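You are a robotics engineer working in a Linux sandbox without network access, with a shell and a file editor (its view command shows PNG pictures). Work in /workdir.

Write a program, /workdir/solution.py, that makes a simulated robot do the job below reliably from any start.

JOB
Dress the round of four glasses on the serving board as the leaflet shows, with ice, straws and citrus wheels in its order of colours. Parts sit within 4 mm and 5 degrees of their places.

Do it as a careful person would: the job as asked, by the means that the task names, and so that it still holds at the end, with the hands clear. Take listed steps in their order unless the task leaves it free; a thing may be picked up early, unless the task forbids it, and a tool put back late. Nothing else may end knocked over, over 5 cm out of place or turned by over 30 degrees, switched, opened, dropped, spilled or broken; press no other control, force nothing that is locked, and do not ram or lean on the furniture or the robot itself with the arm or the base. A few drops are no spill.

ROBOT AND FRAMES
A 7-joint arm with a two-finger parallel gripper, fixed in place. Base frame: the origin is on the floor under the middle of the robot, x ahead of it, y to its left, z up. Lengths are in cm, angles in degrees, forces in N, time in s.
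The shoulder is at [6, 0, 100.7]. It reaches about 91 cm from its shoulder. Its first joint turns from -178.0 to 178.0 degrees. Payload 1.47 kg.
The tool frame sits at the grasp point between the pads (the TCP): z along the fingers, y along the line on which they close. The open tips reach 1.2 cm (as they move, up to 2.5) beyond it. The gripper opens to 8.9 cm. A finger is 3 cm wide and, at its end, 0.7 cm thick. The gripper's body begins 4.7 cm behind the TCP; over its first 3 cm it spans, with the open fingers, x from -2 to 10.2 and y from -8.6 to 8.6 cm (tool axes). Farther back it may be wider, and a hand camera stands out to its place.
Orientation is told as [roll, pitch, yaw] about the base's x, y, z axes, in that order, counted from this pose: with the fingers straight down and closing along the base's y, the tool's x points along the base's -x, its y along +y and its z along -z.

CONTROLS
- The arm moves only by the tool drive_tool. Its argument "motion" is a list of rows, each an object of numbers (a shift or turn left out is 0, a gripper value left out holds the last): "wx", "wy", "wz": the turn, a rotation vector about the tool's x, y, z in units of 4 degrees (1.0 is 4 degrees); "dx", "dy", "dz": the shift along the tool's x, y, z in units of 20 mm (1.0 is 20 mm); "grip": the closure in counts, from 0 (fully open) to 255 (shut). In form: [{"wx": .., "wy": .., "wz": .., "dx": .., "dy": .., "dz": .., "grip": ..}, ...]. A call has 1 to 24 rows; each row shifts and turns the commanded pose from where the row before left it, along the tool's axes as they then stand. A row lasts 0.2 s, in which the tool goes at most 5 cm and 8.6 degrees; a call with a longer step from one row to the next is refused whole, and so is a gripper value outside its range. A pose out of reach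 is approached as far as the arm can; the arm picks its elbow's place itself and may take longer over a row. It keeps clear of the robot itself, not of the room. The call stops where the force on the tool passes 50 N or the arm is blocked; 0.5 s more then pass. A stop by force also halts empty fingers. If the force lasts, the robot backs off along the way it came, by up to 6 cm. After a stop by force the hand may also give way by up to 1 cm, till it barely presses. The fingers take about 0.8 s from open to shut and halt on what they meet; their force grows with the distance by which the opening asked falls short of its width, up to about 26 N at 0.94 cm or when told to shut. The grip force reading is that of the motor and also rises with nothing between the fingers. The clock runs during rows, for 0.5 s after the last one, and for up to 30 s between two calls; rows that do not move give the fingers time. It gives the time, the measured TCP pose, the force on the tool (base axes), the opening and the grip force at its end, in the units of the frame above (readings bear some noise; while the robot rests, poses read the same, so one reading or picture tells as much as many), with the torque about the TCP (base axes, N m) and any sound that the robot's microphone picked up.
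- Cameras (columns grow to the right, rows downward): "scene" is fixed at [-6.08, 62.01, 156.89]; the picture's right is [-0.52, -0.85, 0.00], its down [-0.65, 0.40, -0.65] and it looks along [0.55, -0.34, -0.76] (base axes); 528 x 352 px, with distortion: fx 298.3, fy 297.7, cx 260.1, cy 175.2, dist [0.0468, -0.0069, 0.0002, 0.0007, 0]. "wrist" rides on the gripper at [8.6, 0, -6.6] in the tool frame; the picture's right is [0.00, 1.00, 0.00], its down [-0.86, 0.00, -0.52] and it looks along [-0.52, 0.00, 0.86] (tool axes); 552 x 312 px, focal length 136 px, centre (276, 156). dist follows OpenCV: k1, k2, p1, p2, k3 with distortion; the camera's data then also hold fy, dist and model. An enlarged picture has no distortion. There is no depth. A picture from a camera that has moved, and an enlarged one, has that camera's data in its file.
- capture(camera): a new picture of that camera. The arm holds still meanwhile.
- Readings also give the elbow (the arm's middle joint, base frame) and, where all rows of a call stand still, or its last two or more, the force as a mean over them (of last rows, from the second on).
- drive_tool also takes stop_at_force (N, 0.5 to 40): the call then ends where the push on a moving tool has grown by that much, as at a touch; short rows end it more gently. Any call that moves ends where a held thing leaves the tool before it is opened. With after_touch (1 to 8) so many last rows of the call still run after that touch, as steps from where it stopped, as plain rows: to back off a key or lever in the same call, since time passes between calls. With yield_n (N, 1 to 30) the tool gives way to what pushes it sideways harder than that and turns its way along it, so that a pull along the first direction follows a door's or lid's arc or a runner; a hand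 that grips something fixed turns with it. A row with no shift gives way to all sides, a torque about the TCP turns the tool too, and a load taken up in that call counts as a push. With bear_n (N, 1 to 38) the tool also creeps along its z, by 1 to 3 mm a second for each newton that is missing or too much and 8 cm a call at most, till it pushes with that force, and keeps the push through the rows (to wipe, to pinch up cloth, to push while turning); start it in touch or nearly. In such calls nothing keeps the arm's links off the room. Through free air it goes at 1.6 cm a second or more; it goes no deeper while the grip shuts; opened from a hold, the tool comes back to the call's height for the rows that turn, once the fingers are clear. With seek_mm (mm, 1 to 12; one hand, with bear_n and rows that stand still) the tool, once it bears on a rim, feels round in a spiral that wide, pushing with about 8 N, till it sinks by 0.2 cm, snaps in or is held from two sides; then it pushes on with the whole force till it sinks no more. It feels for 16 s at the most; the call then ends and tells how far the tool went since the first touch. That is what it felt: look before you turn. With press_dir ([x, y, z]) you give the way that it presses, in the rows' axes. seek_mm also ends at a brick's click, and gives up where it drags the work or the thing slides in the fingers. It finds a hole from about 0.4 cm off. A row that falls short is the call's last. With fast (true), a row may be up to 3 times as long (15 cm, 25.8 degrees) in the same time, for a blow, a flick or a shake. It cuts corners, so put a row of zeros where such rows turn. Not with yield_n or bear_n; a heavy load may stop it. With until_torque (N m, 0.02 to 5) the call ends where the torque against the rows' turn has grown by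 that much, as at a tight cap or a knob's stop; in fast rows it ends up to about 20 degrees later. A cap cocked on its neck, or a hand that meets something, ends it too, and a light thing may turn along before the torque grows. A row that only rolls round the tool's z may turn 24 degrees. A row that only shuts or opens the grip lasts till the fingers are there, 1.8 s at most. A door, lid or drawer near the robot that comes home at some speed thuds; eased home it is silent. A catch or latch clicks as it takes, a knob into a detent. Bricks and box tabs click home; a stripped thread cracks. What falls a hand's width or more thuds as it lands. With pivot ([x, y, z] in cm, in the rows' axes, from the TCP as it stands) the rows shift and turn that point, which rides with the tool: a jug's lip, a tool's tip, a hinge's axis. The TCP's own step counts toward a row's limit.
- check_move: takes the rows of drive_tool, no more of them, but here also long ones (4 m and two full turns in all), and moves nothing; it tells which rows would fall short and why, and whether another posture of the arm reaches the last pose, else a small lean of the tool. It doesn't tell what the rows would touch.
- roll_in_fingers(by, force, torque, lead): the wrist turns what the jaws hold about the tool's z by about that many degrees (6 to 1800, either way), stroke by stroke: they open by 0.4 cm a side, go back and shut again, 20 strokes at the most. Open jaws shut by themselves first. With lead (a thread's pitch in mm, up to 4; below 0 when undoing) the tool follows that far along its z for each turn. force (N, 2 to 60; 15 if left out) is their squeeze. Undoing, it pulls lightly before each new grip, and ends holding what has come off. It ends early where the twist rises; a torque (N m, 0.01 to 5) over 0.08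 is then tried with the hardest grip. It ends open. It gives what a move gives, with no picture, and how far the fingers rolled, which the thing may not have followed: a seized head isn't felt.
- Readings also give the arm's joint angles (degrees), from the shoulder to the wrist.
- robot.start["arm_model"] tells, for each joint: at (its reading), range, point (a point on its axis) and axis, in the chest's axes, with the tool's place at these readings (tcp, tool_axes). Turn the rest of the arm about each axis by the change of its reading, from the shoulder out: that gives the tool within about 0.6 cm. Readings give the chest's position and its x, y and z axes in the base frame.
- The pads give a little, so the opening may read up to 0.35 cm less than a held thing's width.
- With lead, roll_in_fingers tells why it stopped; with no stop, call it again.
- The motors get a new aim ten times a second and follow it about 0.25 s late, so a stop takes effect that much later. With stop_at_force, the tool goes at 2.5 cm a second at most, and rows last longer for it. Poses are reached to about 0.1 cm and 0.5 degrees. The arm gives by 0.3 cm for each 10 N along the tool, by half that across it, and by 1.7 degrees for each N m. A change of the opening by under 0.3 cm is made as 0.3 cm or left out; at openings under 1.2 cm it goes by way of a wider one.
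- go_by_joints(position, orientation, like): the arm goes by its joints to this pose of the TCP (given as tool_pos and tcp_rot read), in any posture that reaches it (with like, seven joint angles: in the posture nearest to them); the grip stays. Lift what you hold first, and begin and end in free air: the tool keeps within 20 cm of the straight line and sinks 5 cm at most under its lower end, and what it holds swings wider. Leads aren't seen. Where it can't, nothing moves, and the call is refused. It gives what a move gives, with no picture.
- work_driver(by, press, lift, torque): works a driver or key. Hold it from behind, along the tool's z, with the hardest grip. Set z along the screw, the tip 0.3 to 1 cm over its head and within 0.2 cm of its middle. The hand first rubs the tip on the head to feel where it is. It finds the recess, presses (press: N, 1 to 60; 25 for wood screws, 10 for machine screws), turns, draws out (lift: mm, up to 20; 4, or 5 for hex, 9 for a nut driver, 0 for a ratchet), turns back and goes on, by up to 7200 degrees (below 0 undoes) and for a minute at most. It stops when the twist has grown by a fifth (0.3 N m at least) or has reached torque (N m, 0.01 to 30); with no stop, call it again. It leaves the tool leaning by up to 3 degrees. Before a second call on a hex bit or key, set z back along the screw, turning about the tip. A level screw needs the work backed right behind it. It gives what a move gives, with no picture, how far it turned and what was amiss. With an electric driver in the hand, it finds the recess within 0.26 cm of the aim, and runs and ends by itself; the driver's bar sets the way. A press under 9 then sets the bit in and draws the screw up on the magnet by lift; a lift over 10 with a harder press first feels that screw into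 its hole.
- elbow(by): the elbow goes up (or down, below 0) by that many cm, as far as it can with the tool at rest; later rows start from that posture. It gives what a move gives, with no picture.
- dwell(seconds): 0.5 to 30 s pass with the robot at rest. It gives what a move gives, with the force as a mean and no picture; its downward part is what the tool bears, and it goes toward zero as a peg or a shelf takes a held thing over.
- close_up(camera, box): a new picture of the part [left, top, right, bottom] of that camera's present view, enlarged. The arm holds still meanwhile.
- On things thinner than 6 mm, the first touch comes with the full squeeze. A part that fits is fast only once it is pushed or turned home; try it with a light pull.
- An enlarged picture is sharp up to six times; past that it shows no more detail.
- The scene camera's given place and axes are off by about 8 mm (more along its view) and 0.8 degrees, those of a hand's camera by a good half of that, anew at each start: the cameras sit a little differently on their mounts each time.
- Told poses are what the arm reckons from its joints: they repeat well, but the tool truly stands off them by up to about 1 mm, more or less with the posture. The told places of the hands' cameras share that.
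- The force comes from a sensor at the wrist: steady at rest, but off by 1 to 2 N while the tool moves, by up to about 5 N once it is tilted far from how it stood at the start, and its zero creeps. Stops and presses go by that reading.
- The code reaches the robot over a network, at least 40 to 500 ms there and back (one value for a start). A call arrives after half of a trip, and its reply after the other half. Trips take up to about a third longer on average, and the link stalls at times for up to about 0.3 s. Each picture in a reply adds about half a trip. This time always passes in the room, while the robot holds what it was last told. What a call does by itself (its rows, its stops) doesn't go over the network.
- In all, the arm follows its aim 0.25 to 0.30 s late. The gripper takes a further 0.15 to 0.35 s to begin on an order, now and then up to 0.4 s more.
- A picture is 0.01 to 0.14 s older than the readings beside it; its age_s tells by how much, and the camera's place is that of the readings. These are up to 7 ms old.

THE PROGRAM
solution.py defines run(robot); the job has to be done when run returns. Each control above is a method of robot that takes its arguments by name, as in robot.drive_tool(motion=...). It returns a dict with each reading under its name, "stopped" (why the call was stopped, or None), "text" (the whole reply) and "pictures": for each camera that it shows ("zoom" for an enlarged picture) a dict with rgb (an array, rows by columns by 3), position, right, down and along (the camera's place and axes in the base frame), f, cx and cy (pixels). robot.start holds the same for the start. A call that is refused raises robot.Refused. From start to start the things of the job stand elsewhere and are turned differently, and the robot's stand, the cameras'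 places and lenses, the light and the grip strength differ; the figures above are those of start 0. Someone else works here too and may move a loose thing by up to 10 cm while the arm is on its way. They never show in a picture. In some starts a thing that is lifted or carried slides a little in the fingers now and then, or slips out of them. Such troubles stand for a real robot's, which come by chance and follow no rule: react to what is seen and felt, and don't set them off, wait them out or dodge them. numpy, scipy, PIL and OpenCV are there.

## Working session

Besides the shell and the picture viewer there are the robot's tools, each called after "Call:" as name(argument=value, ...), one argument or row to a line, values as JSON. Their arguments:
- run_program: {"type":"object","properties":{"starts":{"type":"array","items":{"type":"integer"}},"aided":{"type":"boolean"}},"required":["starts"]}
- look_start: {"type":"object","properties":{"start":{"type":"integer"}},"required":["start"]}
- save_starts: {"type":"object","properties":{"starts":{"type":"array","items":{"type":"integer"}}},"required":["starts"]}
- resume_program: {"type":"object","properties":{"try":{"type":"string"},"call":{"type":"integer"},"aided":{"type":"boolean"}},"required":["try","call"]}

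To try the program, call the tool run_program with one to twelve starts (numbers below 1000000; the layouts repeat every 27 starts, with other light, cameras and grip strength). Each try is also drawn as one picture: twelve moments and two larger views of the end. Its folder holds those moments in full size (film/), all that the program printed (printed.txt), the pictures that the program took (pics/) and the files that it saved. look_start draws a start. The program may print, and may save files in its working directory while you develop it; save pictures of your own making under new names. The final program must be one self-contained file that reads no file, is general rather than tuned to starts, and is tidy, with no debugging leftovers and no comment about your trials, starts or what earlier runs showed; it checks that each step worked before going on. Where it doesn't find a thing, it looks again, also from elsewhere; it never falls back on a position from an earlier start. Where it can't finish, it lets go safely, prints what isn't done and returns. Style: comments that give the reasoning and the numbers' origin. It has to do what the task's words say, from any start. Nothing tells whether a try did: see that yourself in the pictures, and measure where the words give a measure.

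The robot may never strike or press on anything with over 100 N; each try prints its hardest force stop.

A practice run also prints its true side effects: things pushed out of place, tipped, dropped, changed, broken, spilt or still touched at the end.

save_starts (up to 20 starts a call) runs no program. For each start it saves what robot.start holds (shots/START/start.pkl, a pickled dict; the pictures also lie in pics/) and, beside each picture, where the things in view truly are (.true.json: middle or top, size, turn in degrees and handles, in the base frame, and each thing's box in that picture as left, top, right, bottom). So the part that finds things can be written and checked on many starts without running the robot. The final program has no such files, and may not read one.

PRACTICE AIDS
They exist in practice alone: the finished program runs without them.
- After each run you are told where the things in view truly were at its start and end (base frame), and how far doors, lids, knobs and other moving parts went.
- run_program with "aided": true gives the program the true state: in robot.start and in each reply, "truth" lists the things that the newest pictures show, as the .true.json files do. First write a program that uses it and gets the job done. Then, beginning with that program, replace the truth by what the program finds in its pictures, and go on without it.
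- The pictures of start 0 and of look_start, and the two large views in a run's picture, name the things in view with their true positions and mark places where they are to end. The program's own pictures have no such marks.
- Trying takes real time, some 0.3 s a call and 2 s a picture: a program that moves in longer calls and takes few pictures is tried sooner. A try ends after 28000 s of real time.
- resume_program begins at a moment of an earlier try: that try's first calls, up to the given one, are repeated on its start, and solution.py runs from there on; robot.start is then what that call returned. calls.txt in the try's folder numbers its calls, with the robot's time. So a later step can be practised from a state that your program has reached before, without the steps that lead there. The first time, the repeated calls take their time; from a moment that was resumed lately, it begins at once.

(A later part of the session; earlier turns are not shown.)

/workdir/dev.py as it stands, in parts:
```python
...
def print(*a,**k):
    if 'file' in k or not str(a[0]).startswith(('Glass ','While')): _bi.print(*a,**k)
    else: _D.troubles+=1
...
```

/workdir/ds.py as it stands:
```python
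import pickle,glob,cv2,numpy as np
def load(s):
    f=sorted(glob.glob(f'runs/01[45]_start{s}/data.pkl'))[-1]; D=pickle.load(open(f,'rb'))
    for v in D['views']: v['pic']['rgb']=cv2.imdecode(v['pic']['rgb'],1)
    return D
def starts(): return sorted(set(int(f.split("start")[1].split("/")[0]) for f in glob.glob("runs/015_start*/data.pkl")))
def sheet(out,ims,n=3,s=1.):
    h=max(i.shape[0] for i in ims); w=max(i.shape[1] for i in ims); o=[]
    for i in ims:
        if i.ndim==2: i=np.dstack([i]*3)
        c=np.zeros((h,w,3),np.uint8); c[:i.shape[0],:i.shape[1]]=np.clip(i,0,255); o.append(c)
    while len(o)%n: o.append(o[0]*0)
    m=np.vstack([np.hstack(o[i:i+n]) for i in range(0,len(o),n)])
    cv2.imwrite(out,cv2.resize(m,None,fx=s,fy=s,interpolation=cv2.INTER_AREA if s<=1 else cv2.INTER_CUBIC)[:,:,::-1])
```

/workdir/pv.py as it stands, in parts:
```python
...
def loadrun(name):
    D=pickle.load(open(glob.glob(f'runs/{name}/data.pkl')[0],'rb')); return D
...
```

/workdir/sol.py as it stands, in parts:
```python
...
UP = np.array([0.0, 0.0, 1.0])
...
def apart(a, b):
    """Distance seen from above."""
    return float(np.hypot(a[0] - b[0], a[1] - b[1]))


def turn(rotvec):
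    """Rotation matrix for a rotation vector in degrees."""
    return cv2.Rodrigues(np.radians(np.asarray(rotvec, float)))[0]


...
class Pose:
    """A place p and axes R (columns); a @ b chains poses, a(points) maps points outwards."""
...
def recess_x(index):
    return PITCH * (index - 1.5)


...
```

Call:
run_program(
  starts=[15,17,18,19,0,2],
  aided=true,
)

```text
start 15: the program ran to its end; ended at 571 s after 406 calls; force stops 0; side effects: none; picture: runs/032_start15/film.png
truly, at the start (base frame, cm): serving board middle [47.1, 42.6, 75.1], turned -38.0 degrees; collins glass middle [18.2, 44.9, 81.1], turned -36.0 degrees; long ice block middle [57.8, 49.3, 78.4], turned -119.0 degrees; cocktail straw middle [68.1, 19.2, 84.3], turned 138.0 degrees; lime wheel middle [65.6, 26.9, 78.4], turned -42.0 degrees; collins glass middle [9.1, 58.9, 81.3], turned 17.0 degrees; long ice block middle [23.6, 38.2, 78.4], turned -6.0 degrees; cocktail straw middle [60.1, 10.3, 84.3], turned 138.0 degrees; orange wheel middle [56.2, 16.5, 78.4], turned -42.0 degrees; collins glass middle [26.1, 60.7, 81.3], turned -61.0 degrees; long ice block middle [41.6, 17.8, 78.4], turned -49.0 degrees; cocktail straw middle [72.1, 23.7, 84.3], turned 138.0 degrees; collins glass middle [45.8, 61.2, 80.7], turned 53.0 degrees; long ice block middle [30.9, 29.5, 78.4], turned 22.0 degrees; cocktail straw middle [64.1, 14.8, 84.3], turned 138.0 degrees; lemon wheel middle [60.9, 21.7, 78.4], turned -42.0 degrees
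truly, at the end (base frame, cm): serving board middle [47.1, 42.6, 75.1], turned -38.0 degrees; collins glass middle [37.2, 50.6, 81.9], turned -90.0 degrees; long ice block middle [64.8, 48.1, 75.4], turned -144.0 degrees; cocktail straw middle [38.4, 52.1, 85.9], turned 123.0 degrees; lime wheel middle [65.6, 26.9, 78.4], turned -42.0 degrees; collins glass middle [43.9, 45.3, 81.9], turned -156.0 degrees; long ice block middle [23.6, 38.2, 78.4], turned -6.0 degrees; cocktail straw middle [60.1, 10.3, 84.3], turned 138.0 degrees; orange wheel middle [56.2, 16.5, 78.4], turned -40.0 degrees; collins glass middle [50.5, 39.8, 81.9], turned 155.0 degrees; long ice block middle [41.6, 17.8, 78.4], turned -49.0 degrees; cocktail straw middle [72.1, 23.7, 84.3], turned 138.0 degrees; collins glass middle [55.8, 48.3, 76.8], turned 33.0 degrees; long ice block middle [37.1, 50.5, 80.8], turned -40.0 degrees; cocktail straw middle [64.1, 14.8, 84.3], turned 138.0 degrees; lemon wheel middle [60.9, 21.7, 78.4], turned -42.0 degrees
Not done: the glass of place 4.
calls 406 troubles 8 clock 571 real 522

start 17: the program ran to its end; ended at 730 s after 444 calls; force stops 0; side effects: hb ice2 on the floor; picture: runs/032_start17/film.png
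truly, at the start (base frame, cm): serving board middle [43.1, 41.4, 75.1], turned -45.0 degrees; collins glass middle [9.9, 49.6, 80.7], turned 172.0 degrees; long ice block middle [56.3, 44.5, 78.4], turned -122.0 degrees; cocktail straw middle [68.6, 17.5, 84.3], turned 151.0 degrees; lime wheel middle [64.4, 24.4, 78.4], turned -29.0 degrees; collins glass middle [25.7, 61.4, 81.3], turned -102.0 degrees; long ice block middle [44.7, 62.0, 78.4], turned 36.0 degrees; cocktail straw middle [62.7, 7.0, 84.3], turned 151.0 degrees; orange wheel middle [57.6, 12.2, 78.4], turned -29.0 degrees; collins glass middle [35.3, 76.4, 80.7], turned 178.0 degrees; long ice block middle [19.0, 38.4, 75.4], turned 166.0 degrees; cocktail straw middle [71.5, 22.7, 84.3], turned 151.0 degrees; collins glass middle [38.0, 60.0, 81.0], turned -140.0 degrees; long ice block middle [42.8, 17.6, 78.4], turned 22.0 degrees; cocktail straw middle [65.7, 12.3, 84.3], turned 151.0 degrees; lemon wheel middle [61.0, 18.3, 78.4], turned -29.0 degrees
truly, at the end (base frame, cm): serving board middle [43.1, 41.4, 75.1], turned -45.0 degrees; collins glass middle [15.3, 40.2, 2.8], turned 152.0 degrees; long ice block middle [56.3, 44.5, 78.4], turned -122.0 degrees; cocktail straw middle [35.4, 51.8, 85.9], turned -27.0 degrees; lime wheel middle [64.4, 24.4, 78.4], turned -29.0 degrees; collins glass middle [34.1, 50.5, 81.9], turned 109.0 degrees; long ice block middle [44.7, 62.0, 78.4], turned 36.0 degrees; cocktail straw middle [62.7, 7.0, 84.3], turned 151.0 degrees; orange wheel middle [57.6, 12.2, 78.4], turned -29.0 degrees; collins glass middle [46.2, 38.2, 81.9], turned -152.0 degrees; long ice block middle [27.5, 29.9, 1.4], turned -38.0 degrees; cocktail straw middle [71.5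, 22.7, 84.3], turned 151.0 degrees; collins glass middle [40.3, 44.4, 81.9], turned 84.0 degrees; long ice block middle [34.0, 50.4, 80.8], turned -44.0 degrees; cocktail straw middle [65.7, 12.3, 84.3], turned 151.0 degrees; lemon wheel middle [61.0, 18.3, 78.4], turned -29.0 degrees
Not done: the glass of place 4.
calls 444 troubles 5 clock 730 real 631

start 18: the program ran to its end; ended at 669 s after 442 calls; force stops 0; side effects: none; picture: runs/032_start18/film.png
truly, at the start (base frame, cm): serving board middle [50.0, -12.5, 75.1], turned -90.0 degrees; collins glass middle [28.5, 11.5, 80.7], turned -49.0 degrees; long ice block middle [28.3, -36.0, 78.4], turned -23.0 degrees; cocktail straw middle [52.7, -46.8, 84.3], turned 106.0 degrees; lime wheel middle [54.7, -39.0, 78.4], turned -74.0 degrees; collins glass middle [43.9, 19.2, 81.3], turned 57.0 degrees; long ice block middle [41.6, -15.8, 78.4], turned -62.0 degrees; cocktail straw middle [41.2, -50.1, 84.3], turned 106.0 degrees; orange wheel middle [41.2, -42.8, 78.4], turned -74.0 degrees; collins glass middle [62.7, 3.3, 80.7], turned -42.0 degrees; long ice block middle [57.9, -11.9, 78.4], turned 64.0 degrees; cocktail straw middle [58.5, -45.2, 84.3], turned 106.0 degrees; collins glass middle [55.5, 19.6, 81.3], turned 38.0 degrees; long ice block middle [25.6, 0.7, 78.4], turned 168.0 degrees; cocktail straw middle [47.0, -48.5, 84.3], turned 106.0 degrees; lemon wheel middle [48.0, -40.9, 78.4], turned -74.0 degrees
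truly, at the end (base frame, cm): serving board middle [49.9, -12.5, 75.1], turned -90.0 degrees; collins glass middle [50.0, 0.3, 81.9], turned -168.0 degrees; long ice block middle [28.3, -36.0, 78.4], turned -23.0 degrees; cocktail straw middle [51.8, 0.2, 85.9], turned 27.0 degrees; lime wheel middle [54.7, -39.0, 78.4], turned -74.0 degrees; collins glass middle [50.0, -8.2, 81.9], turned -123.0 degrees; long ice block middle [41.6, -15.8, 78.4], turned -62.0 degrees; cocktail straw middle [41.2, -50.1, 84.3], turned 106.0 degrees; orange wheel middle [41.2, -42.8, 78.4], turned -74.0 degrees; collins glass middle [50.1, -25.0, 81.9], turned -124.0 degrees; long ice block middle [57.9, -11.9, 78.4], turned 64.0 degrees; cocktail straw middle [58.5, -45.2, 84.3], turned 106.0 degrees; collins glass middle [49.8, -16.7, 81.9], turned -23.0 degrees; long ice block middle [50.0, 0.3, 80.8], turned -91.0 degrees; cocktail straw middle [47.0, -48.5, 84.3], turned 106.0 degrees; lemon wheel middle [48.0, -40.9, 78.4], turned -74.0 degrees
The round is dressed.
calls 442 troubles 6 clock 668 real 645

start 19: the program ran to its end; ended at 773 s after 475 calls; force stops 0; side effects: none; picture: runs/032_start19/film.png
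truly, at the start (base frame, cm): serving board middle [48.6, 37.1, 75.1], turned -39.0 degrees; collins glass middle [36.0, 80.9, 80.7], turned -115.0 degrees; long ice block middle [32.7, 64.4, 79.0], turned -42.0 degrees; cocktail straw middle [69.2, 12.8, 84.3], turned 142.0 degrees; lime wheel middle [66.1, 20.3, 78.4], turned -38.0 degrees; collins glass middle [24.9, 65.8, 81.3], turned 117.0 degrees; long ice block middle [62.5, 42.0, 78.4], turned -48.0 degrees; cocktail straw middle [61.9, 3.3, 84.3], turned 142.0 degrees; orange wheel middle [57.5, 9.2, 78.4], turned -38.0 degrees; collins glass middle [20.0, 40.2, 80.7], turned -62.0 degrees; long ice block middle [25.0, 51.5, 79.0], turned -113.0 degrees; cocktail straw middle [72.9, 17.6, 84.3], turned 142.0 degrees; collins glass middle [11.9, 49.2, 81.1], turned -61.0 degrees; long ice block middle [80.9, 14.5, 78.4], turned -123.0 degrees; cocktail straw middle [65.5, 8.1, 84.3], turned 142.0 degrees; lemon wheel middle [61.8, 14.7, 78.4], turned -38.0 degrees
truly, at the end (base frame, cm): serving board middle [48.6, 37.1, 75.1], turned -39.0 degrees; collins glass middle [60.3, 44.8, 76.7], turned 3.0 degrees; long ice block middle [32.7, 64.4, 79.0], turned -42.0 degrees; cocktail straw middle [38.9, 47.1, 85.8], turned -94.0 degrees; lime wheel middle [66.1, 20.3, 78.4], turned -38.0 degrees; collins glass middle [52.2, 34.5, 81.9], turned 18.0 degrees; long ice block middle [64.9, 42.7, 78.4], turned -74.0 degrees; cocktail straw middle [61.9, 3.3, 84.3], turned 142.0 degrees; orange wheel middle [57.5, 9.2, 78.4], turned -38.0 degrees; collins glass middle [39.0, 45.3, 81.9], turned 119.0 degrees; long ice block middle [38.8, 45.0, 80.8], turned -128.0 degrees; cocktail straw middle [72.9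, 17.6, 84.3], turned 142.0 degrees; collins glass middle [45.5, 40.0, 81.9], turned -130.0 degrees; long ice block middle [80.9, 14.5, 78.4], turned -123.0 degrees; cocktail straw middle [65.5, 8.1, 84.3], turned 142.0 degrees; lemon wheel middle [61.8, 14.7, 78.4], turned -38.0 degrees
Not done: the glass of place 4.
Not done: the straw of place 1.
calls 475 troubles 9 clock 772 real 674

start 0: the program ran to its end; ended at 638 s after 351 calls; force stops 0; side effects: none; picture: runs/032_start0/film.png
truly, at the start (base frame, cm): serving board middle [47.2, 31.5, 75.1], turned -46.0 degrees; collins glass middle [12.3, 45.2, 81.1], turned -6.0 degrees; long ice block middle [15.9, 52.8, 79.0], turned 130.0 degrees; cocktail straw middle [72.7, 6.3, 84.3], turned 130.0 degrees; lime wheel middle [71.2, 14.3, 78.4], turned -50.0 degrees; collins glass middle [41.9, 67.3, 80.7], turned -169.0 degrees; long ice block middle [52.8, 8.1, 78.4], turned -148.0 degrees; cocktail straw middle [63.5, -1.4, 84.3], turned 130.0 degrees; orange wheel middle [60.5, 5.2, 78.4], turned -50.0 degrees; collins glass middle [52.7, 47.3, 80.7], turned 20.0 degrees; long ice block middle [27.3, 27.0, 78.4], turned -151.0 degrees; cocktail straw middle [77.3, 10.2, 84.3], turned 130.0 degrees; collins glass middle [29.2, 53.9, 81.3], turned 107.0 degrees; long ice block middle [60.8, 29.9, 78.4], turned 140.0 degrees; cocktail straw middle [68.1, 2.4, 84.3], turned 130.0 degrees; lemon wheel middle [65.9, 9.7, 78.4], turned -50.0 degrees
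truly, at the end (base frame, cm): serving board middle [47.2, 31.5, 75.1], turned -46.0 degrees; collins glass middle [38.4, 40.8, 81.9], turned -67.0 degrees; long ice block middle [15.9, 52.8, 79.0], turned 130.0 degrees; cocktail straw middle [39.9, 42.0, 85.9], turned -180.0 degrees; lime wheel middle [71.2, 14.3, 78.4], turned -50.0 degrees; collins glass middle [44.4, 51.0, 77.0], turned 61.0 degrees; long ice block middle [52.8, 8.1, 78.4], turned -148.0 degrees; cocktail straw middle [63.5, -1.4, 84.3], turned 130.0 degrees; orange wheel middle [60.5, 5.2, 78.4], turned -50.0 degrees; collins glass middle [50.2, 28.4, 81.9], turned -101.0 degrees; long ice block middle [38.4, 40.8, 80.8], turned 135.0 degrees; cocktail straw middle [77.3, 10.2, 84.3], turned 130.0 degrees; collins glass middle [44.3, 34.6, 81.9], turned 46.0 degrees; long ice block middle [60.8, 29.9, 78.4], turned 140.0 degrees; cocktail straw middle [68.1, 2.4, 84.3], turned 130.0 degrees; lemon wheel middle [65.9, 9.7, 78.4], turned -50.0 degrees
Not done: the glass of place 4.
calls 351 troubles 8 clock 637 real 561

start 2: the program ran to its end; ended at 747 s after 474 calls; force stops 0; side effects: none; picture: runs/032_start2/film.png
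truly, at the start (base frame, cm): serving board middle [50.0, -7.5, 75.1], turned -90.0 degrees; collins glass middle [62.1, 37.9, 81.0], turned -44.0 degrees; long ice block middle [60.1, -10.5, 78.4], turned 148.0 degrees; cocktail straw middle [50.0, -38.0, 84.3], turned 91.0 degrees; lime wheel middle [53.9, -31.0, 78.4], turned -89.0 degrees; collins glass middle [28.4, 12.8, 80.7], turned 94.0 degrees; long ice block middle [42.0, 4.7, 78.4], turned 104.0 degrees; cocktail straw middle [38.0, -38.2, 84.3], turned 91.0 degrees; orange wheel middle [39.9, -31.2, 78.4], turned -89.0 degrees; collins glass middle [38.0, 29.4, 81.3], turned -79.0 degrees; long ice block middle [41.0, -20.9, 78.4], turned 72.0 degrees; cocktail straw middle [56.0, -38.0, 84.3], turned 91.0 degrees; collins glass middle [61.3, 22.7, 81.3], turned -57.0 degrees; long ice block middle [46.0, -44.7, 78.4], turned 167.0 degrees; cocktail straw middle [44.0, -38.1, 84.3], turned 91.0 degrees; lemon wheel middle [46.9, -31.1, 78.4], turned -89.0 degrees
truly, at the end (base frame, cm): serving board middle [50.0, -7.5, 75.1], turned -90.0 degrees; collins glass middle [53.1, 25.9, 77.4], turned -138.0 degrees; long ice block middle [60.1, -10.5, 78.4], turned 148.0 degrees; cocktail straw middle [51.8, 5.3, 85.9], turned 29.0 degrees; lime wheel middle [53.9, -31.0, 78.4], turned -89.0 degrees; collins glass middle [49.8, 5.3, 81.9], turned -39.0 degrees; long ice block middle [49.7, 5.3, 80.8], turned 0.0 degrees; cocktail straw middle [38.0, -38.2, 84.3], turned 91.0 degrees; orange wheel middle [39.9, -31.2, 78.4], turned -89.0 degrees; collins glass middle [50.1, -3.1, 81.9], turned 86.0 degrees; long ice block middle [41.0, -20.9, 78.4], turned 72.0 degrees; cocktail straw middle [56.0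, -38.0, 84.3], turned 91.0 degrees; collins glass middle [50.0, -11.7, 81.9], turned 153.0 degrees; long ice block middle [46.0, -44.7, 78.4], turned 167.0 degrees; cocktail straw middle [44.0, -38.1, 84.3], turned 91.0 degrees; lemon wheel middle [46.9, -31.1, 78.4], turned -89.0 degrees
Not done: the glass of place 4.
calls 473 troubles 9 clock 747 real 687
```

```bash
cd /workdir && for s in 15 17 18 19 0 2; do echo "#### $s"; awk '/XX dropped/{f=1} /== ice/{f=0} f' runs/032_start$s/log.txt | grep -E "XX|TROUBLE|choose|RIGHT|WRONG|leads|STOP" | cut -d']' -f2- | cut -c1-110 | uniq -c | head -24; done
```

```text
#### 15
      1  XX dropped glass 50 56 109
      1  TROUBLE in serve injected slip
      1    leads ('glass', None) 0.32 | 0.20 0.15 0.15
      6  TROUBLE in choose there is no room to take hold of the glass
      1  XX dropped green straw 56 41 113
      1  TROUBLE in serve injected slip
      1    leads ('straw', 'green') 0.88 | 
      1   choose green straw polar 34 62 80 49 -13 cost 0.19
      1   WRONG straw 0 1.14 -3.91 -0.06 yaw 38.5 tilt 3.6
      1   choose green straw polar 57 57 95 -5 15 cost 0.00
      1   WRONG straw 0 0.09 -0.37 -0.12 yaw 0.0 tilt 0.1
      1   choose green straw polar 58 61 95 -5 15 cost 0.00
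      1   WRONG straw 0 -0.18 -0.71 -0.14 yaw -0.0 tilt 1.8
      1   choose green straw polar 58 60 95 -2 17 cost 0.00
      1   RIGHT straw 0 0.04 -0.04 -0.15 yaw -0.0 tilt 0.1
      1   RIGHT straw 0 0.07 -0.06 -0.17 yaw 0.0 tilt 0.2
#### 17
      1  XX dropped glass 24 58 104
      1  TROUBLE in serve injected slip
      1    leads ('glass', None) 0.21 | 0.14 0.13 0.13
      1    leads ('glass', None) 0.17 | 0.14 0.13 0.13
      1    leads ('glass', None) 0.16 | 0.16 0.15 0.14
      1    leads ('glass', None) 0.14 | 0.13 0.13 0.12
      1    leads ('glass', None) 0.13 | 0.13 0.12 0.12
      1    leads ('glass', None) 0.14 | 0.12 0.12 0.11
      1    leads ('glass', None) 0.14 | 0.12 0.12 0.12
      1    leads ('glass', None) 0.14 | 0.13 0.12 0.12
      1    leads ('glass', None) 0.16 | 0.14 0.13 0.12
      1    leads ('glass', None) 0.13 | 0.12 0.12 0.12
      1    leads ('glass', None) 0.14 | 0.14 0.13 0.12
      1  TROUBLE in locate no glass was found
      1  XX dropped green straw 57 37 113
      1  TROUBLE in serve injected slip
      1    leads ('straw', 'green') 0.81 | 
      1   choose green straw polar 37 64 80 70 -13 cost 0.07
      1   WRONG straw 0 1.23 -3.83 -0.15 yaw 44.7 tilt 3.9
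      1   choose green straw polar 60 55 95 5 16 cost 0.00
      1   RIGHT straw 0 -0.04 -0.02 -0.05 yaw 0.0 tilt 0.1
      1   RIGHT straw 0 -0.03 -0.11 0.03 yaw -0.0 tilt 0.2
#### 18
      1  XX dropped glass 63 -4 110
      1  TROUBLE in serve injected slip
      1    leads ('glass', None) 0.25 | 0.15 0.14 0.14
      1   choose glass polar 11 62 78 59 -9 cost 0.32
      1   RIGHT glass 3 -0.28 0.25 -0.02 yaw 0.2 tilt 0.0
      1  XX dropped green straw 53 -20 114
      1  TROUBLE in serve injected slip
      1    leads ('straw', 'green') 0.84 | 
      1   choose green straw polar -18 66 82 18 18 cost 0.13
      1   RIGHT straw 0 0.07 -0.25 -0.19 yaw 0.2 tilt 0.2
      1   WRONG straw 0 0.06 -0.25 -0.17 yaw 0.0 tilt 0.3
      1   RIGHT straw 0 0.06 -0.25 -0.17 yaw -0.0 tilt 0.4
      1   RIGHT straw 0 0.08 -0.25 -0.21 yaw 0.1 tilt 0.4
#### 19
      1  XX dropped glass 53 62 110
      1  TROUBLE in serve injected slip
      1    leads ('glass', None) 0.25 | 0.17 0.15 0.15
      1   choose glass polar 37 68 78 -124 -20 cost 1.64
      1  TROUBLE in pick the fingers met something on their way to the glass
      1   choose glass polar 36 68 78 56 29 cost 2.14
      1  TROUBLE in pick the fingers met something on their way to the glass
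      4  TROUBLE in choose there is no room to take hold of the glass
      1  XX dropped green straw 64 18 113
      1  TROUBLE in serve injected slip
      1    leads ('straw', 'green') 0.88 | 
      1   choose green straw polar 21 56 77 30 -10 cost 0.10
      1   WRONG straw 0 1.62 -3.64 -0.14 yaw 39.4 tilt 5.6
      1   choose green straw polar 52 54 95 -3 13 cost 0.00
      1   WRONG straw 0 0.01 -0.36 0.04 yaw 0.0 tilt 0.2
      1   choose green straw polar 54 57 96 1 15 cost 0.00
      1   WRONG straw 0 1.95 -0.58 -0.07 yaw 39.4 tilt 5.7
      1   choose green straw polar 52 57 95 -3 11 cost 0.00
      1   WRONG straw 0 0.01 -0.36 -0.03 yaw 0.0 tilt 0.3
      1   choose green straw polar 54 57 96 5 15 cost 0.00
      1   WRONG straw 0 0.05 0.35 -0.00 yaw 39.3 tilt 2.8
      1   choose green straw polar 54 58 96 -1 12 cost 0.00
      1   WRONG straw 0 -2.39 -0.82 -0.16 yaw 39.6 tilt 7.0
      1   choose green straw polar 56 57 95 -6 22 cost 0.00
#### 0
      1  XX dropped glass 49 46 109
      1  TROUBLE in serve injected slip
      1    leads ('glass', None) 0.27 | 0.16 0.14 0.14
      1   choose glass polar 57 64 78 -103 27 cost 0.12
      3  TROUBLE in regard the glass can't be seen in the fingers
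      1   choose glass polar 57 65 78 -103 26 cost 0.16
      3  TROUBLE in regard the glass can't be seen in the fingers
      1  XX dropped green straw 64 26 113
      1  TROUBLE in serve injected slip
      1    leads ('straw', 'green') 0.88 | 
      1   choose green straw polar 19 64 78 -40 15 cost 0.00
      1   WRONG straw 0 -1.24 -3.92 -0.10 yaw -43.6 tilt 3.8
      1   choose green straw polar 53 50 95 -5 15 cost 0.00
      1   RIGHT straw 0 0.13 -0.11 -0.02 yaw -0.0 tilt 0.3
      1   RIGHT straw 0 0.13 -0.12 -0.01 yaw -0.0 tilt 0.3
#### 2
      1  XX dropped glass 65 6 111
      1  TROUBLE in serve injected slip
      1    leads ('glass', None) 0.36 | 0.20 0.19 0.18
      1   choose glass polar 23 55 78 -71 40 cost 0.01
      3  TROUBLE in regard the glass can't be seen in the fingers
      1    leads ('glass', None) 0.37 | 0.20 0.19 0.17
      1   choose glass polar 28 53 78 -76 40 cost 0.02
      3  TROUBLE in regard the glass can't be seen in the fingers
      1  XX dropped green straw 59 -13 113
      1  TROUBLE in serve injected slip
      1    leads ('straw', 'green') 0.81 | 
      1   choose green straw polar -27 45 79 -115 -10 cost 0.67
      1   WRONG straw 0 2.21 -0.58 -0.30 yaw -0.1 tilt 7.0
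      1   choose green straw polar 4 45 95 1 17 cost 0.00
      1   WRONG straw 0 -0.27 -0.40 -0.14 yaw -0.0 tilt 1.1
      1   choose green straw polar 7 46 95 -6 15 cost 0.00
      1   RIGHT straw 0 -0.44 -0.05 -0.18 yaw 0.0 tilt 1.3
      1   WRONG straw 0 -0.44 -0.05 -0.18 yaw 0.1 tilt 0.7
      1   WRONG straw 0 -0.43 -0.11 0.04 yaw -0.0 tilt 1.0
      1   choose green straw polar 7 46 95 2 5 cost 0.00
      1   RIGHT straw 0 0.00 0.02 -0.13 yaw 0.0 tilt 0.3
      1   RIGHT straw 0 0.01 0.00 -0.10 yaw -0.0 tilt 0.3
```

```bash
cd /workdir && awk '/WRONG straw/{f=1} f' runs/032_start19/log.txt | grep -v "meets False\|LIKE\|carried" | head -34 | cut -c1-150; grep -A12 "choose glass polar 57 64" runs/032_start0/log.txt | cut -c1-150 | head -8;  grep -A6 "choose glass polar 23 55" runs/032_start2/log.txt | cut -c1-150
```

```text
[292 p92 466s]  WRONG straw 0 1.62 -3.64 -0.14 yaw 39.4 tilt 5.6
[292 p92 466s]  choose green straw polar 52 54 95 -3 13 cost 0.00
[295 p93 470s]    fit straw pick [94] sup 0.94 mv -0.12 0.03 0.00 rot -0.0 -0.0 -0.0 err -0.16 -0.15 -0.15 tilt 5.6/174
[305 p93 489s]  picked w 0.64 F 2.9
[305 p93 489s] == straw 0
[307 p94 490s]    fit straw regard [95] sup 0.86 mv -0.00 -0.04 -0.00 rot 0.0 -0.5 -0.0 err -0.06 -0.16 -0.13 tilt 0.4/180
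[308 p95 490s]    fit glass find_rim [96] sup 0.93 mv -0.03 -0.04 -0.00 rot 0.0 0.0 0.0 err -0.03 -0.19 0.10 tilt 0.0/0
[313 p95 501s]  lower rest -0.15 F 0.1 -0.3 0.5 T 0.01 0.00 0.00
[314 p96 501s]    fit straw regard [97] sup 0.98 mv -0.00 -0.05 -0.00 rot 0.2 0.0 -0.0 err -0.15 -0.13 -0.06 tilt 0.2/179
[325 p98 520s]    fit glass find_rim [98, 99] sup 0.93 0.94 mv 0.05 0.04 -0.03 rot 0.0 0.0 0.0 err -0.06 -0.20 0.08 tilt 0.0/0
[325 p98 520s]    fit straw straw_is_right [98, 99] sup 0.67 0.76 mv 0.01 -0.36 0.04 rot -0.1 -0.2 -0.0 err -0.09 -0.13 -0.02 tilt 0.2/180
[325 p98 520s]  WRONG straw 0 0.01 -0.36 0.04 yaw 0.0 tilt 0.2
[325 p98 520s]  choose green straw polar 54 57 96 1 15 cost 0.00
[328 p99 524s]    fit straw pick [100] sup 0.84 mv 0.03 -0.05 -0.00 rot 0.3 0.0 -0.0 err -0.01 -0.16 -0.02 tilt 0.1/180
[334 p99 538s]  picked w 0.68 F 1.9
[334 p99 538s] == straw 0
[337 p100 540s]    fit straw regard [101] sup 0.93 mv -0.00 -0.05 -0.00 rot 0.1 0.0 0.0 err -0.04 -0.19 -0.04 tilt 0.4/179
[338 p101 540s]    fit glass find_rim [102] sup 0.93 mv -0.03 -0.04 0.00 rot -0.0 0.0 0.0 err -0.02 -0.21 0.08 tilt 0.0/0
[343 p101 551s]  lower rest -0.07 F 0.0 -0.1 0.0 T -0.02 -0.01 -0.01
[344 p102 551s]    fit straw regard [103] sup 0.95 mv -0.00 -0.05 -0.00 rot 0.1 0.0 -0.0 err -0.11 -0.21 -0.06 tilt 0.5/180
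[355 p104 569s]    fit glass find_rim [104, 105] sup 0.90 0.95 mv 0.01 0.05 0.00 rot -0.0 0.0 -0.0 err -0.06 -0.17 0.08 tilt 0.0/0
[355 p104 569s]    fit straw straw_is_right [104, 105] sup 0.88 0.92 mv 1.95 -0.58 -0.06 rot 1.6 5.5 -0.0 err -0.04 -0.21 -0.08 tilt 5.7/174
[355 p104 569s]  WRONG straw 0 1.95 -0.58 -0.07 yaw 39.4 tilt 5.7
[355 p104 569s]  choose green straw polar 52 57 95 -3 11 cost 0.00
[358 p105 573s]    fit straw pick [106] sup 0.81 mv -0.06 -0.01 -0.00 rot 0.1 0.0 -0.0 err -0.00 -0.21 -0.08 tilt 5.8/174
[364 p105 586s]  picked w 0.64 F 1.3
[364 p105 586s] == straw 0
[366 p106 587s]    fit straw regard [107] sup 0.98 mv 0.00 -0.03 -0.00 rot 0.5 -0.0 -0.0 err -0.06 -0.15 -0.06 tilt 0.5/179
[367 p107 587s]    fit glass find_rim [108] sup 0.92 mv -0.02 -0.03 0.00 rot -0.0 0.0 0.0 err -0.02 -0.18 0.08 tilt 0.0/0
[372 p107 598s]  lower rest -0.07 F 0.4 -0.1 0.1 T -0.01 0.03 0.01
[373 p108 598s]    fit straw regard [109] sup 1.00 mv -0.00 -0.05 -0.00 rot -0.1 -0.1 -0.0 err -0.12 -0.17 -0.06 tilt 0.7/179
[384 p110 616s]    fit glass find_rim [110, 111] sup 0.94 0.93 mv 0.03 0.00 0.00 rot -0.0 0.0 -0.0 err -0.01 -0.21 0.08 tilt 0.0/0
[384 p110 616s]    fit straw straw_is_right [110, 111] sup 0.76 0.92 mv 0.01 -0.36 -0.03 rot 0.3 0.0 -0.0 err 0.01 -0.12 -0.09 tilt 0.3/180
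[384 p110 616s]  WRONG straw 0 0.01 -0.36 -0.03 yaw 0.0 tilt 0.3
[158 p54 270s]  choose glass polar 57 64 78 -103 27 cost 0.12
[162 p55 278s]    fit glass pick [56] sup 0.71 mv -0.00 0.03 -0.04 rot -0.2 -0.0 -0.0 err 0.02 0.08 0.09 tilt 87.3/87
[166 p55 289s]  picked w 5.47 F 25.5
[169 p55 297s]  carried polar 23 55 93 -99 -60
[170 p56 297s]    fit glass regard [57] sup 0.24 mv -1.12 -0.51 -5.44 rot 0.0 -0.7 -0.0 err -0.91 -0.40 -5.30 tilt 0.7/1
[170 p56 297s] TROUBLE in regard the glass can't be seen in the fingers
[171 p56 300s] == glass 3
[172 p56 302s]  carried polar 23 55 93 -99 -60
[184 p58 285s]  choose glass polar 23 55 78 -71 40 cost 0.01
[188 p59 292s]    fit glass pick [60] sup 0.93 mv -0.00 -0.06 -0.07 rot 0.2 -0.0 -0.0 err -0.01 0.02 0.05 tilt 89.5/90
[192 p59 302s]  picked w 5.48 F 27.7
[195 p59 309s]  carried polar -26 48 93 -95 -50
[196 p60 309s]    fit glass regard [61] sup 0.42 mv 0.50 0.00 -4.76 rot -0.1 1.2 0.0 err 0.46 0.02 -4.77 tilt 1.3/1
[197 p61 309s]    fit board board_stands [62] sup 0.36 mv 0.10 0.65 -0.00 rot 0.0 0.0 -2.9 err -0.28 0.60 -0.09 tilt 0.0/0 yaw -2.9
[197 p61 309s]  ! follow_board
```

```bash
cd /workdir && cat > t23.py <<'EOF'
from pv import *
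import sys
f=lambda v,n=2:' '.join('%5.*f'%(n,x) for x in np.atleast_1d(v))
D=loadrun(sys.argv[1]); ctx={c['views'][-1]:(c['ctx'],c) for c in D['cases']}
B=[t for v in D['views'] for t in v['truth'] if 'board' in t['name']][-1]; R=turn(UP*B['yaw']); g0=np.array(B['centre'])+R[:,0]*recess_x(int(sys.argv[4]) if len(sys.argv)>4 else 0)
for i in range(int(sys.argv[2]),int(sys.argv[3])):
    T=D['views'][i]['truth']; o=[]
    near=lambda n:min([t for t in T if n in t['name']],key=lambda t:apart(t['centre'],g0),default=None)
    for n in 'glass','ice b','cocktail straw':
        t=near(n); o.append(f(((np.array(t['centre'])-g0)@R)[:2])+' z%.2f t%d'%(t['centre'][2],t['tilt']) if t and apart(t['centre'],g0)<4 else '-')
    k,c=ctx.get(i,('',None)); m=''
    if c and c['kind']=='straw': P=Pose(*c['out']); m='top '+f(((P.p-g0)@R)[:2])+' foot '+f(((P([0,0,-19])-g0)@R)[:2])
    print(i,k[:8].ljust(8),' | '.join(o),m)
EOF
python t23.py 032_start19 90 112
```

```text
90 measure   0.13  0.33 z81.90 t0 |  0.11  0.19 z80.80 t0 | - top 31.06 -21.33 foot 30.94 -2.33
91 pick      0.13  0.33 z81.90 t0 |  0.11  0.19 z80.80 t0 | - top 30.99 -2.34 foot 31.10 -21.34
92           0.13  0.33 z81.90 t0 |  0.11  0.19 z80.80 t0 |  0.86 -1.52 z85.90 t174 
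93 straw_is  0.13  0.33 z81.90 t0 |  0.11  0.19 z80.80 t0 |  0.86 -1.52 z85.90 t174 top  0.36 -3.35 foot  1.51  1.12
94 pick      0.13  0.33 z81.90 t0 |  0.11  0.19 z80.80 t0 |  0.86 -1.52 z85.90 t174 top  1.90 -1.47 foot  0.10 -1.91
95 regard    0.13  0.33 z81.90 t0 |  0.19  0.25 z80.80 t0 |  0.21  2.46 z101.90 t180 top  0.37  2.33 foot  0.38  2.47
96 find_rim  0.13  0.33 z81.90 t0 |  0.19  0.25 z80.80 t0 |  0.21  2.46 z101.90 t180 
97 regard    0.13  0.33 z81.90 t0 |  0.19  0.25 z80.80 t0 |  0.21  0.39 z94.70 t179 top  0.38  0.25 foot  0.30  0.24
98           0.13  0.33 z81.90 t0 |  0.11  0.19 z80.80 t0 |  0.23  1.96 z85.90 t180 
99 straw_is  0.13  0.33 z81.90 t0 |  0.11  0.19 z80.80 t0 |  0.23  1.96 z85.90 t180 top -1.45  1.20 foot  2.06  2.57
100 pick      0.13  0.33 z81.90 t0 |  0.11  0.19 z80.80 t0 |  0.23  1.96 z85.90 t180 top  0.40  1.98 foot  0.37  1.94
101 regard    0.13  0.33 z81.90 t0 |  0.11  0.19 z80.80 t0 |  0.20  2.31 z101.80 t179 top  0.44  2.29 foot  0.33  2.25
102 find_rim  0.13  0.33 z81.90 t0 |  0.11  0.19 z80.80 t0 |  0.20  2.31 z101.80 t179 
103 regard    0.13  0.33 z81.90 t0 |  0.11  0.19 z80.80 t0 |  0.19  0.25 z94.70 t180 top  0.40  0.06 foot  0.40  0.23
104           0.13  0.33 z81.90 t0 |  0.11  0.19 z80.80 t0 |  1.15  1.93 z85.90 t174 
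105 straw_is  0.13  0.33 z81.90 t0 |  0.11  0.19 z80.80 t0 |  1.15  1.93 z85.90 t174 top  0.75 -0.72 foot  2.27 -3.77
106 pick      0.13  0.33 z81.90 t0 |  0.11  0.19 z80.80 t0 |  1.15  1.93 z85.90 t174 top  2.28  1.65 foot  0.44  2.19
107 regard    0.13  0.33 z81.90 t0 |  0.18  0.11 z80.80 t0 |  0.13  2.39 z101.80 t179 top  0.36  2.28 foot  0.21  2.37
108 find_rim  0.13  0.33 z81.90 t0 |  0.18  0.11 z80.80 t0 |  0.13  2.39 z101.80 t179 
109 regard    0.13  0.33 z81.90 t0 |  0.18  0.11 z80.80 t0 |  0.19  0.25 z94.70 t179 top  0.40  0.02 foot  0.33  0.24
110           0.13  0.33 z81.90 t0 |  0.18  0.11 z80.80 t0 |  0.23  1.96 z85.90 t180 
111 straw_is  0.13  0.33 z81.90 t0 |  0.18  0.11 z80.80 t0 |  0.23  1.96 z85.90 t180 top -1.75 -0.69 foot -1.29 -0.35
```

```bash
cd /workdir && wc -l src/*.py && ls
```

```text
   154 src/a_head.py
   458 src/b_see.py
   118 src/c_glass.py
   104 src/d_ice.py
   171 src/e_garnish.py
   117 src/f_room.py
   298 src/g_arm.py
   270 src/h_find.py
   264 src/i_hand.py
   377 src/j_job.py
  2331 total
build.py
collect.py
dev.py
ds.py
e1.py
e2.py
ed.py
g1.py
g2.py
g3.py
g4.py
g5.py
lib0.py
log.txt
m1.py
m2.py
m3.py
m4.py
m5.py
mont.py
off.py
old_sol.py
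pics
pv.py
rect.py
runs
shots
sol.py
solution.py
src
src_v18
src_v24
src_v29
src_v30
st.py
start0
t1.py
t10.py
t11.py
t12.py
t13.py
t14.py
t15.py
t16.py
t17.py
t18.py
t19.py
t2.py
t20.py
t21.py
t22.py
t23.py
t3.py
t4.py
t5.py
t6.py
t7.py
t8.py
t9.py
tile.py
tl.py
tr.py
v
x1.py
x2.py
x3.py
x4.py
x5.py
```

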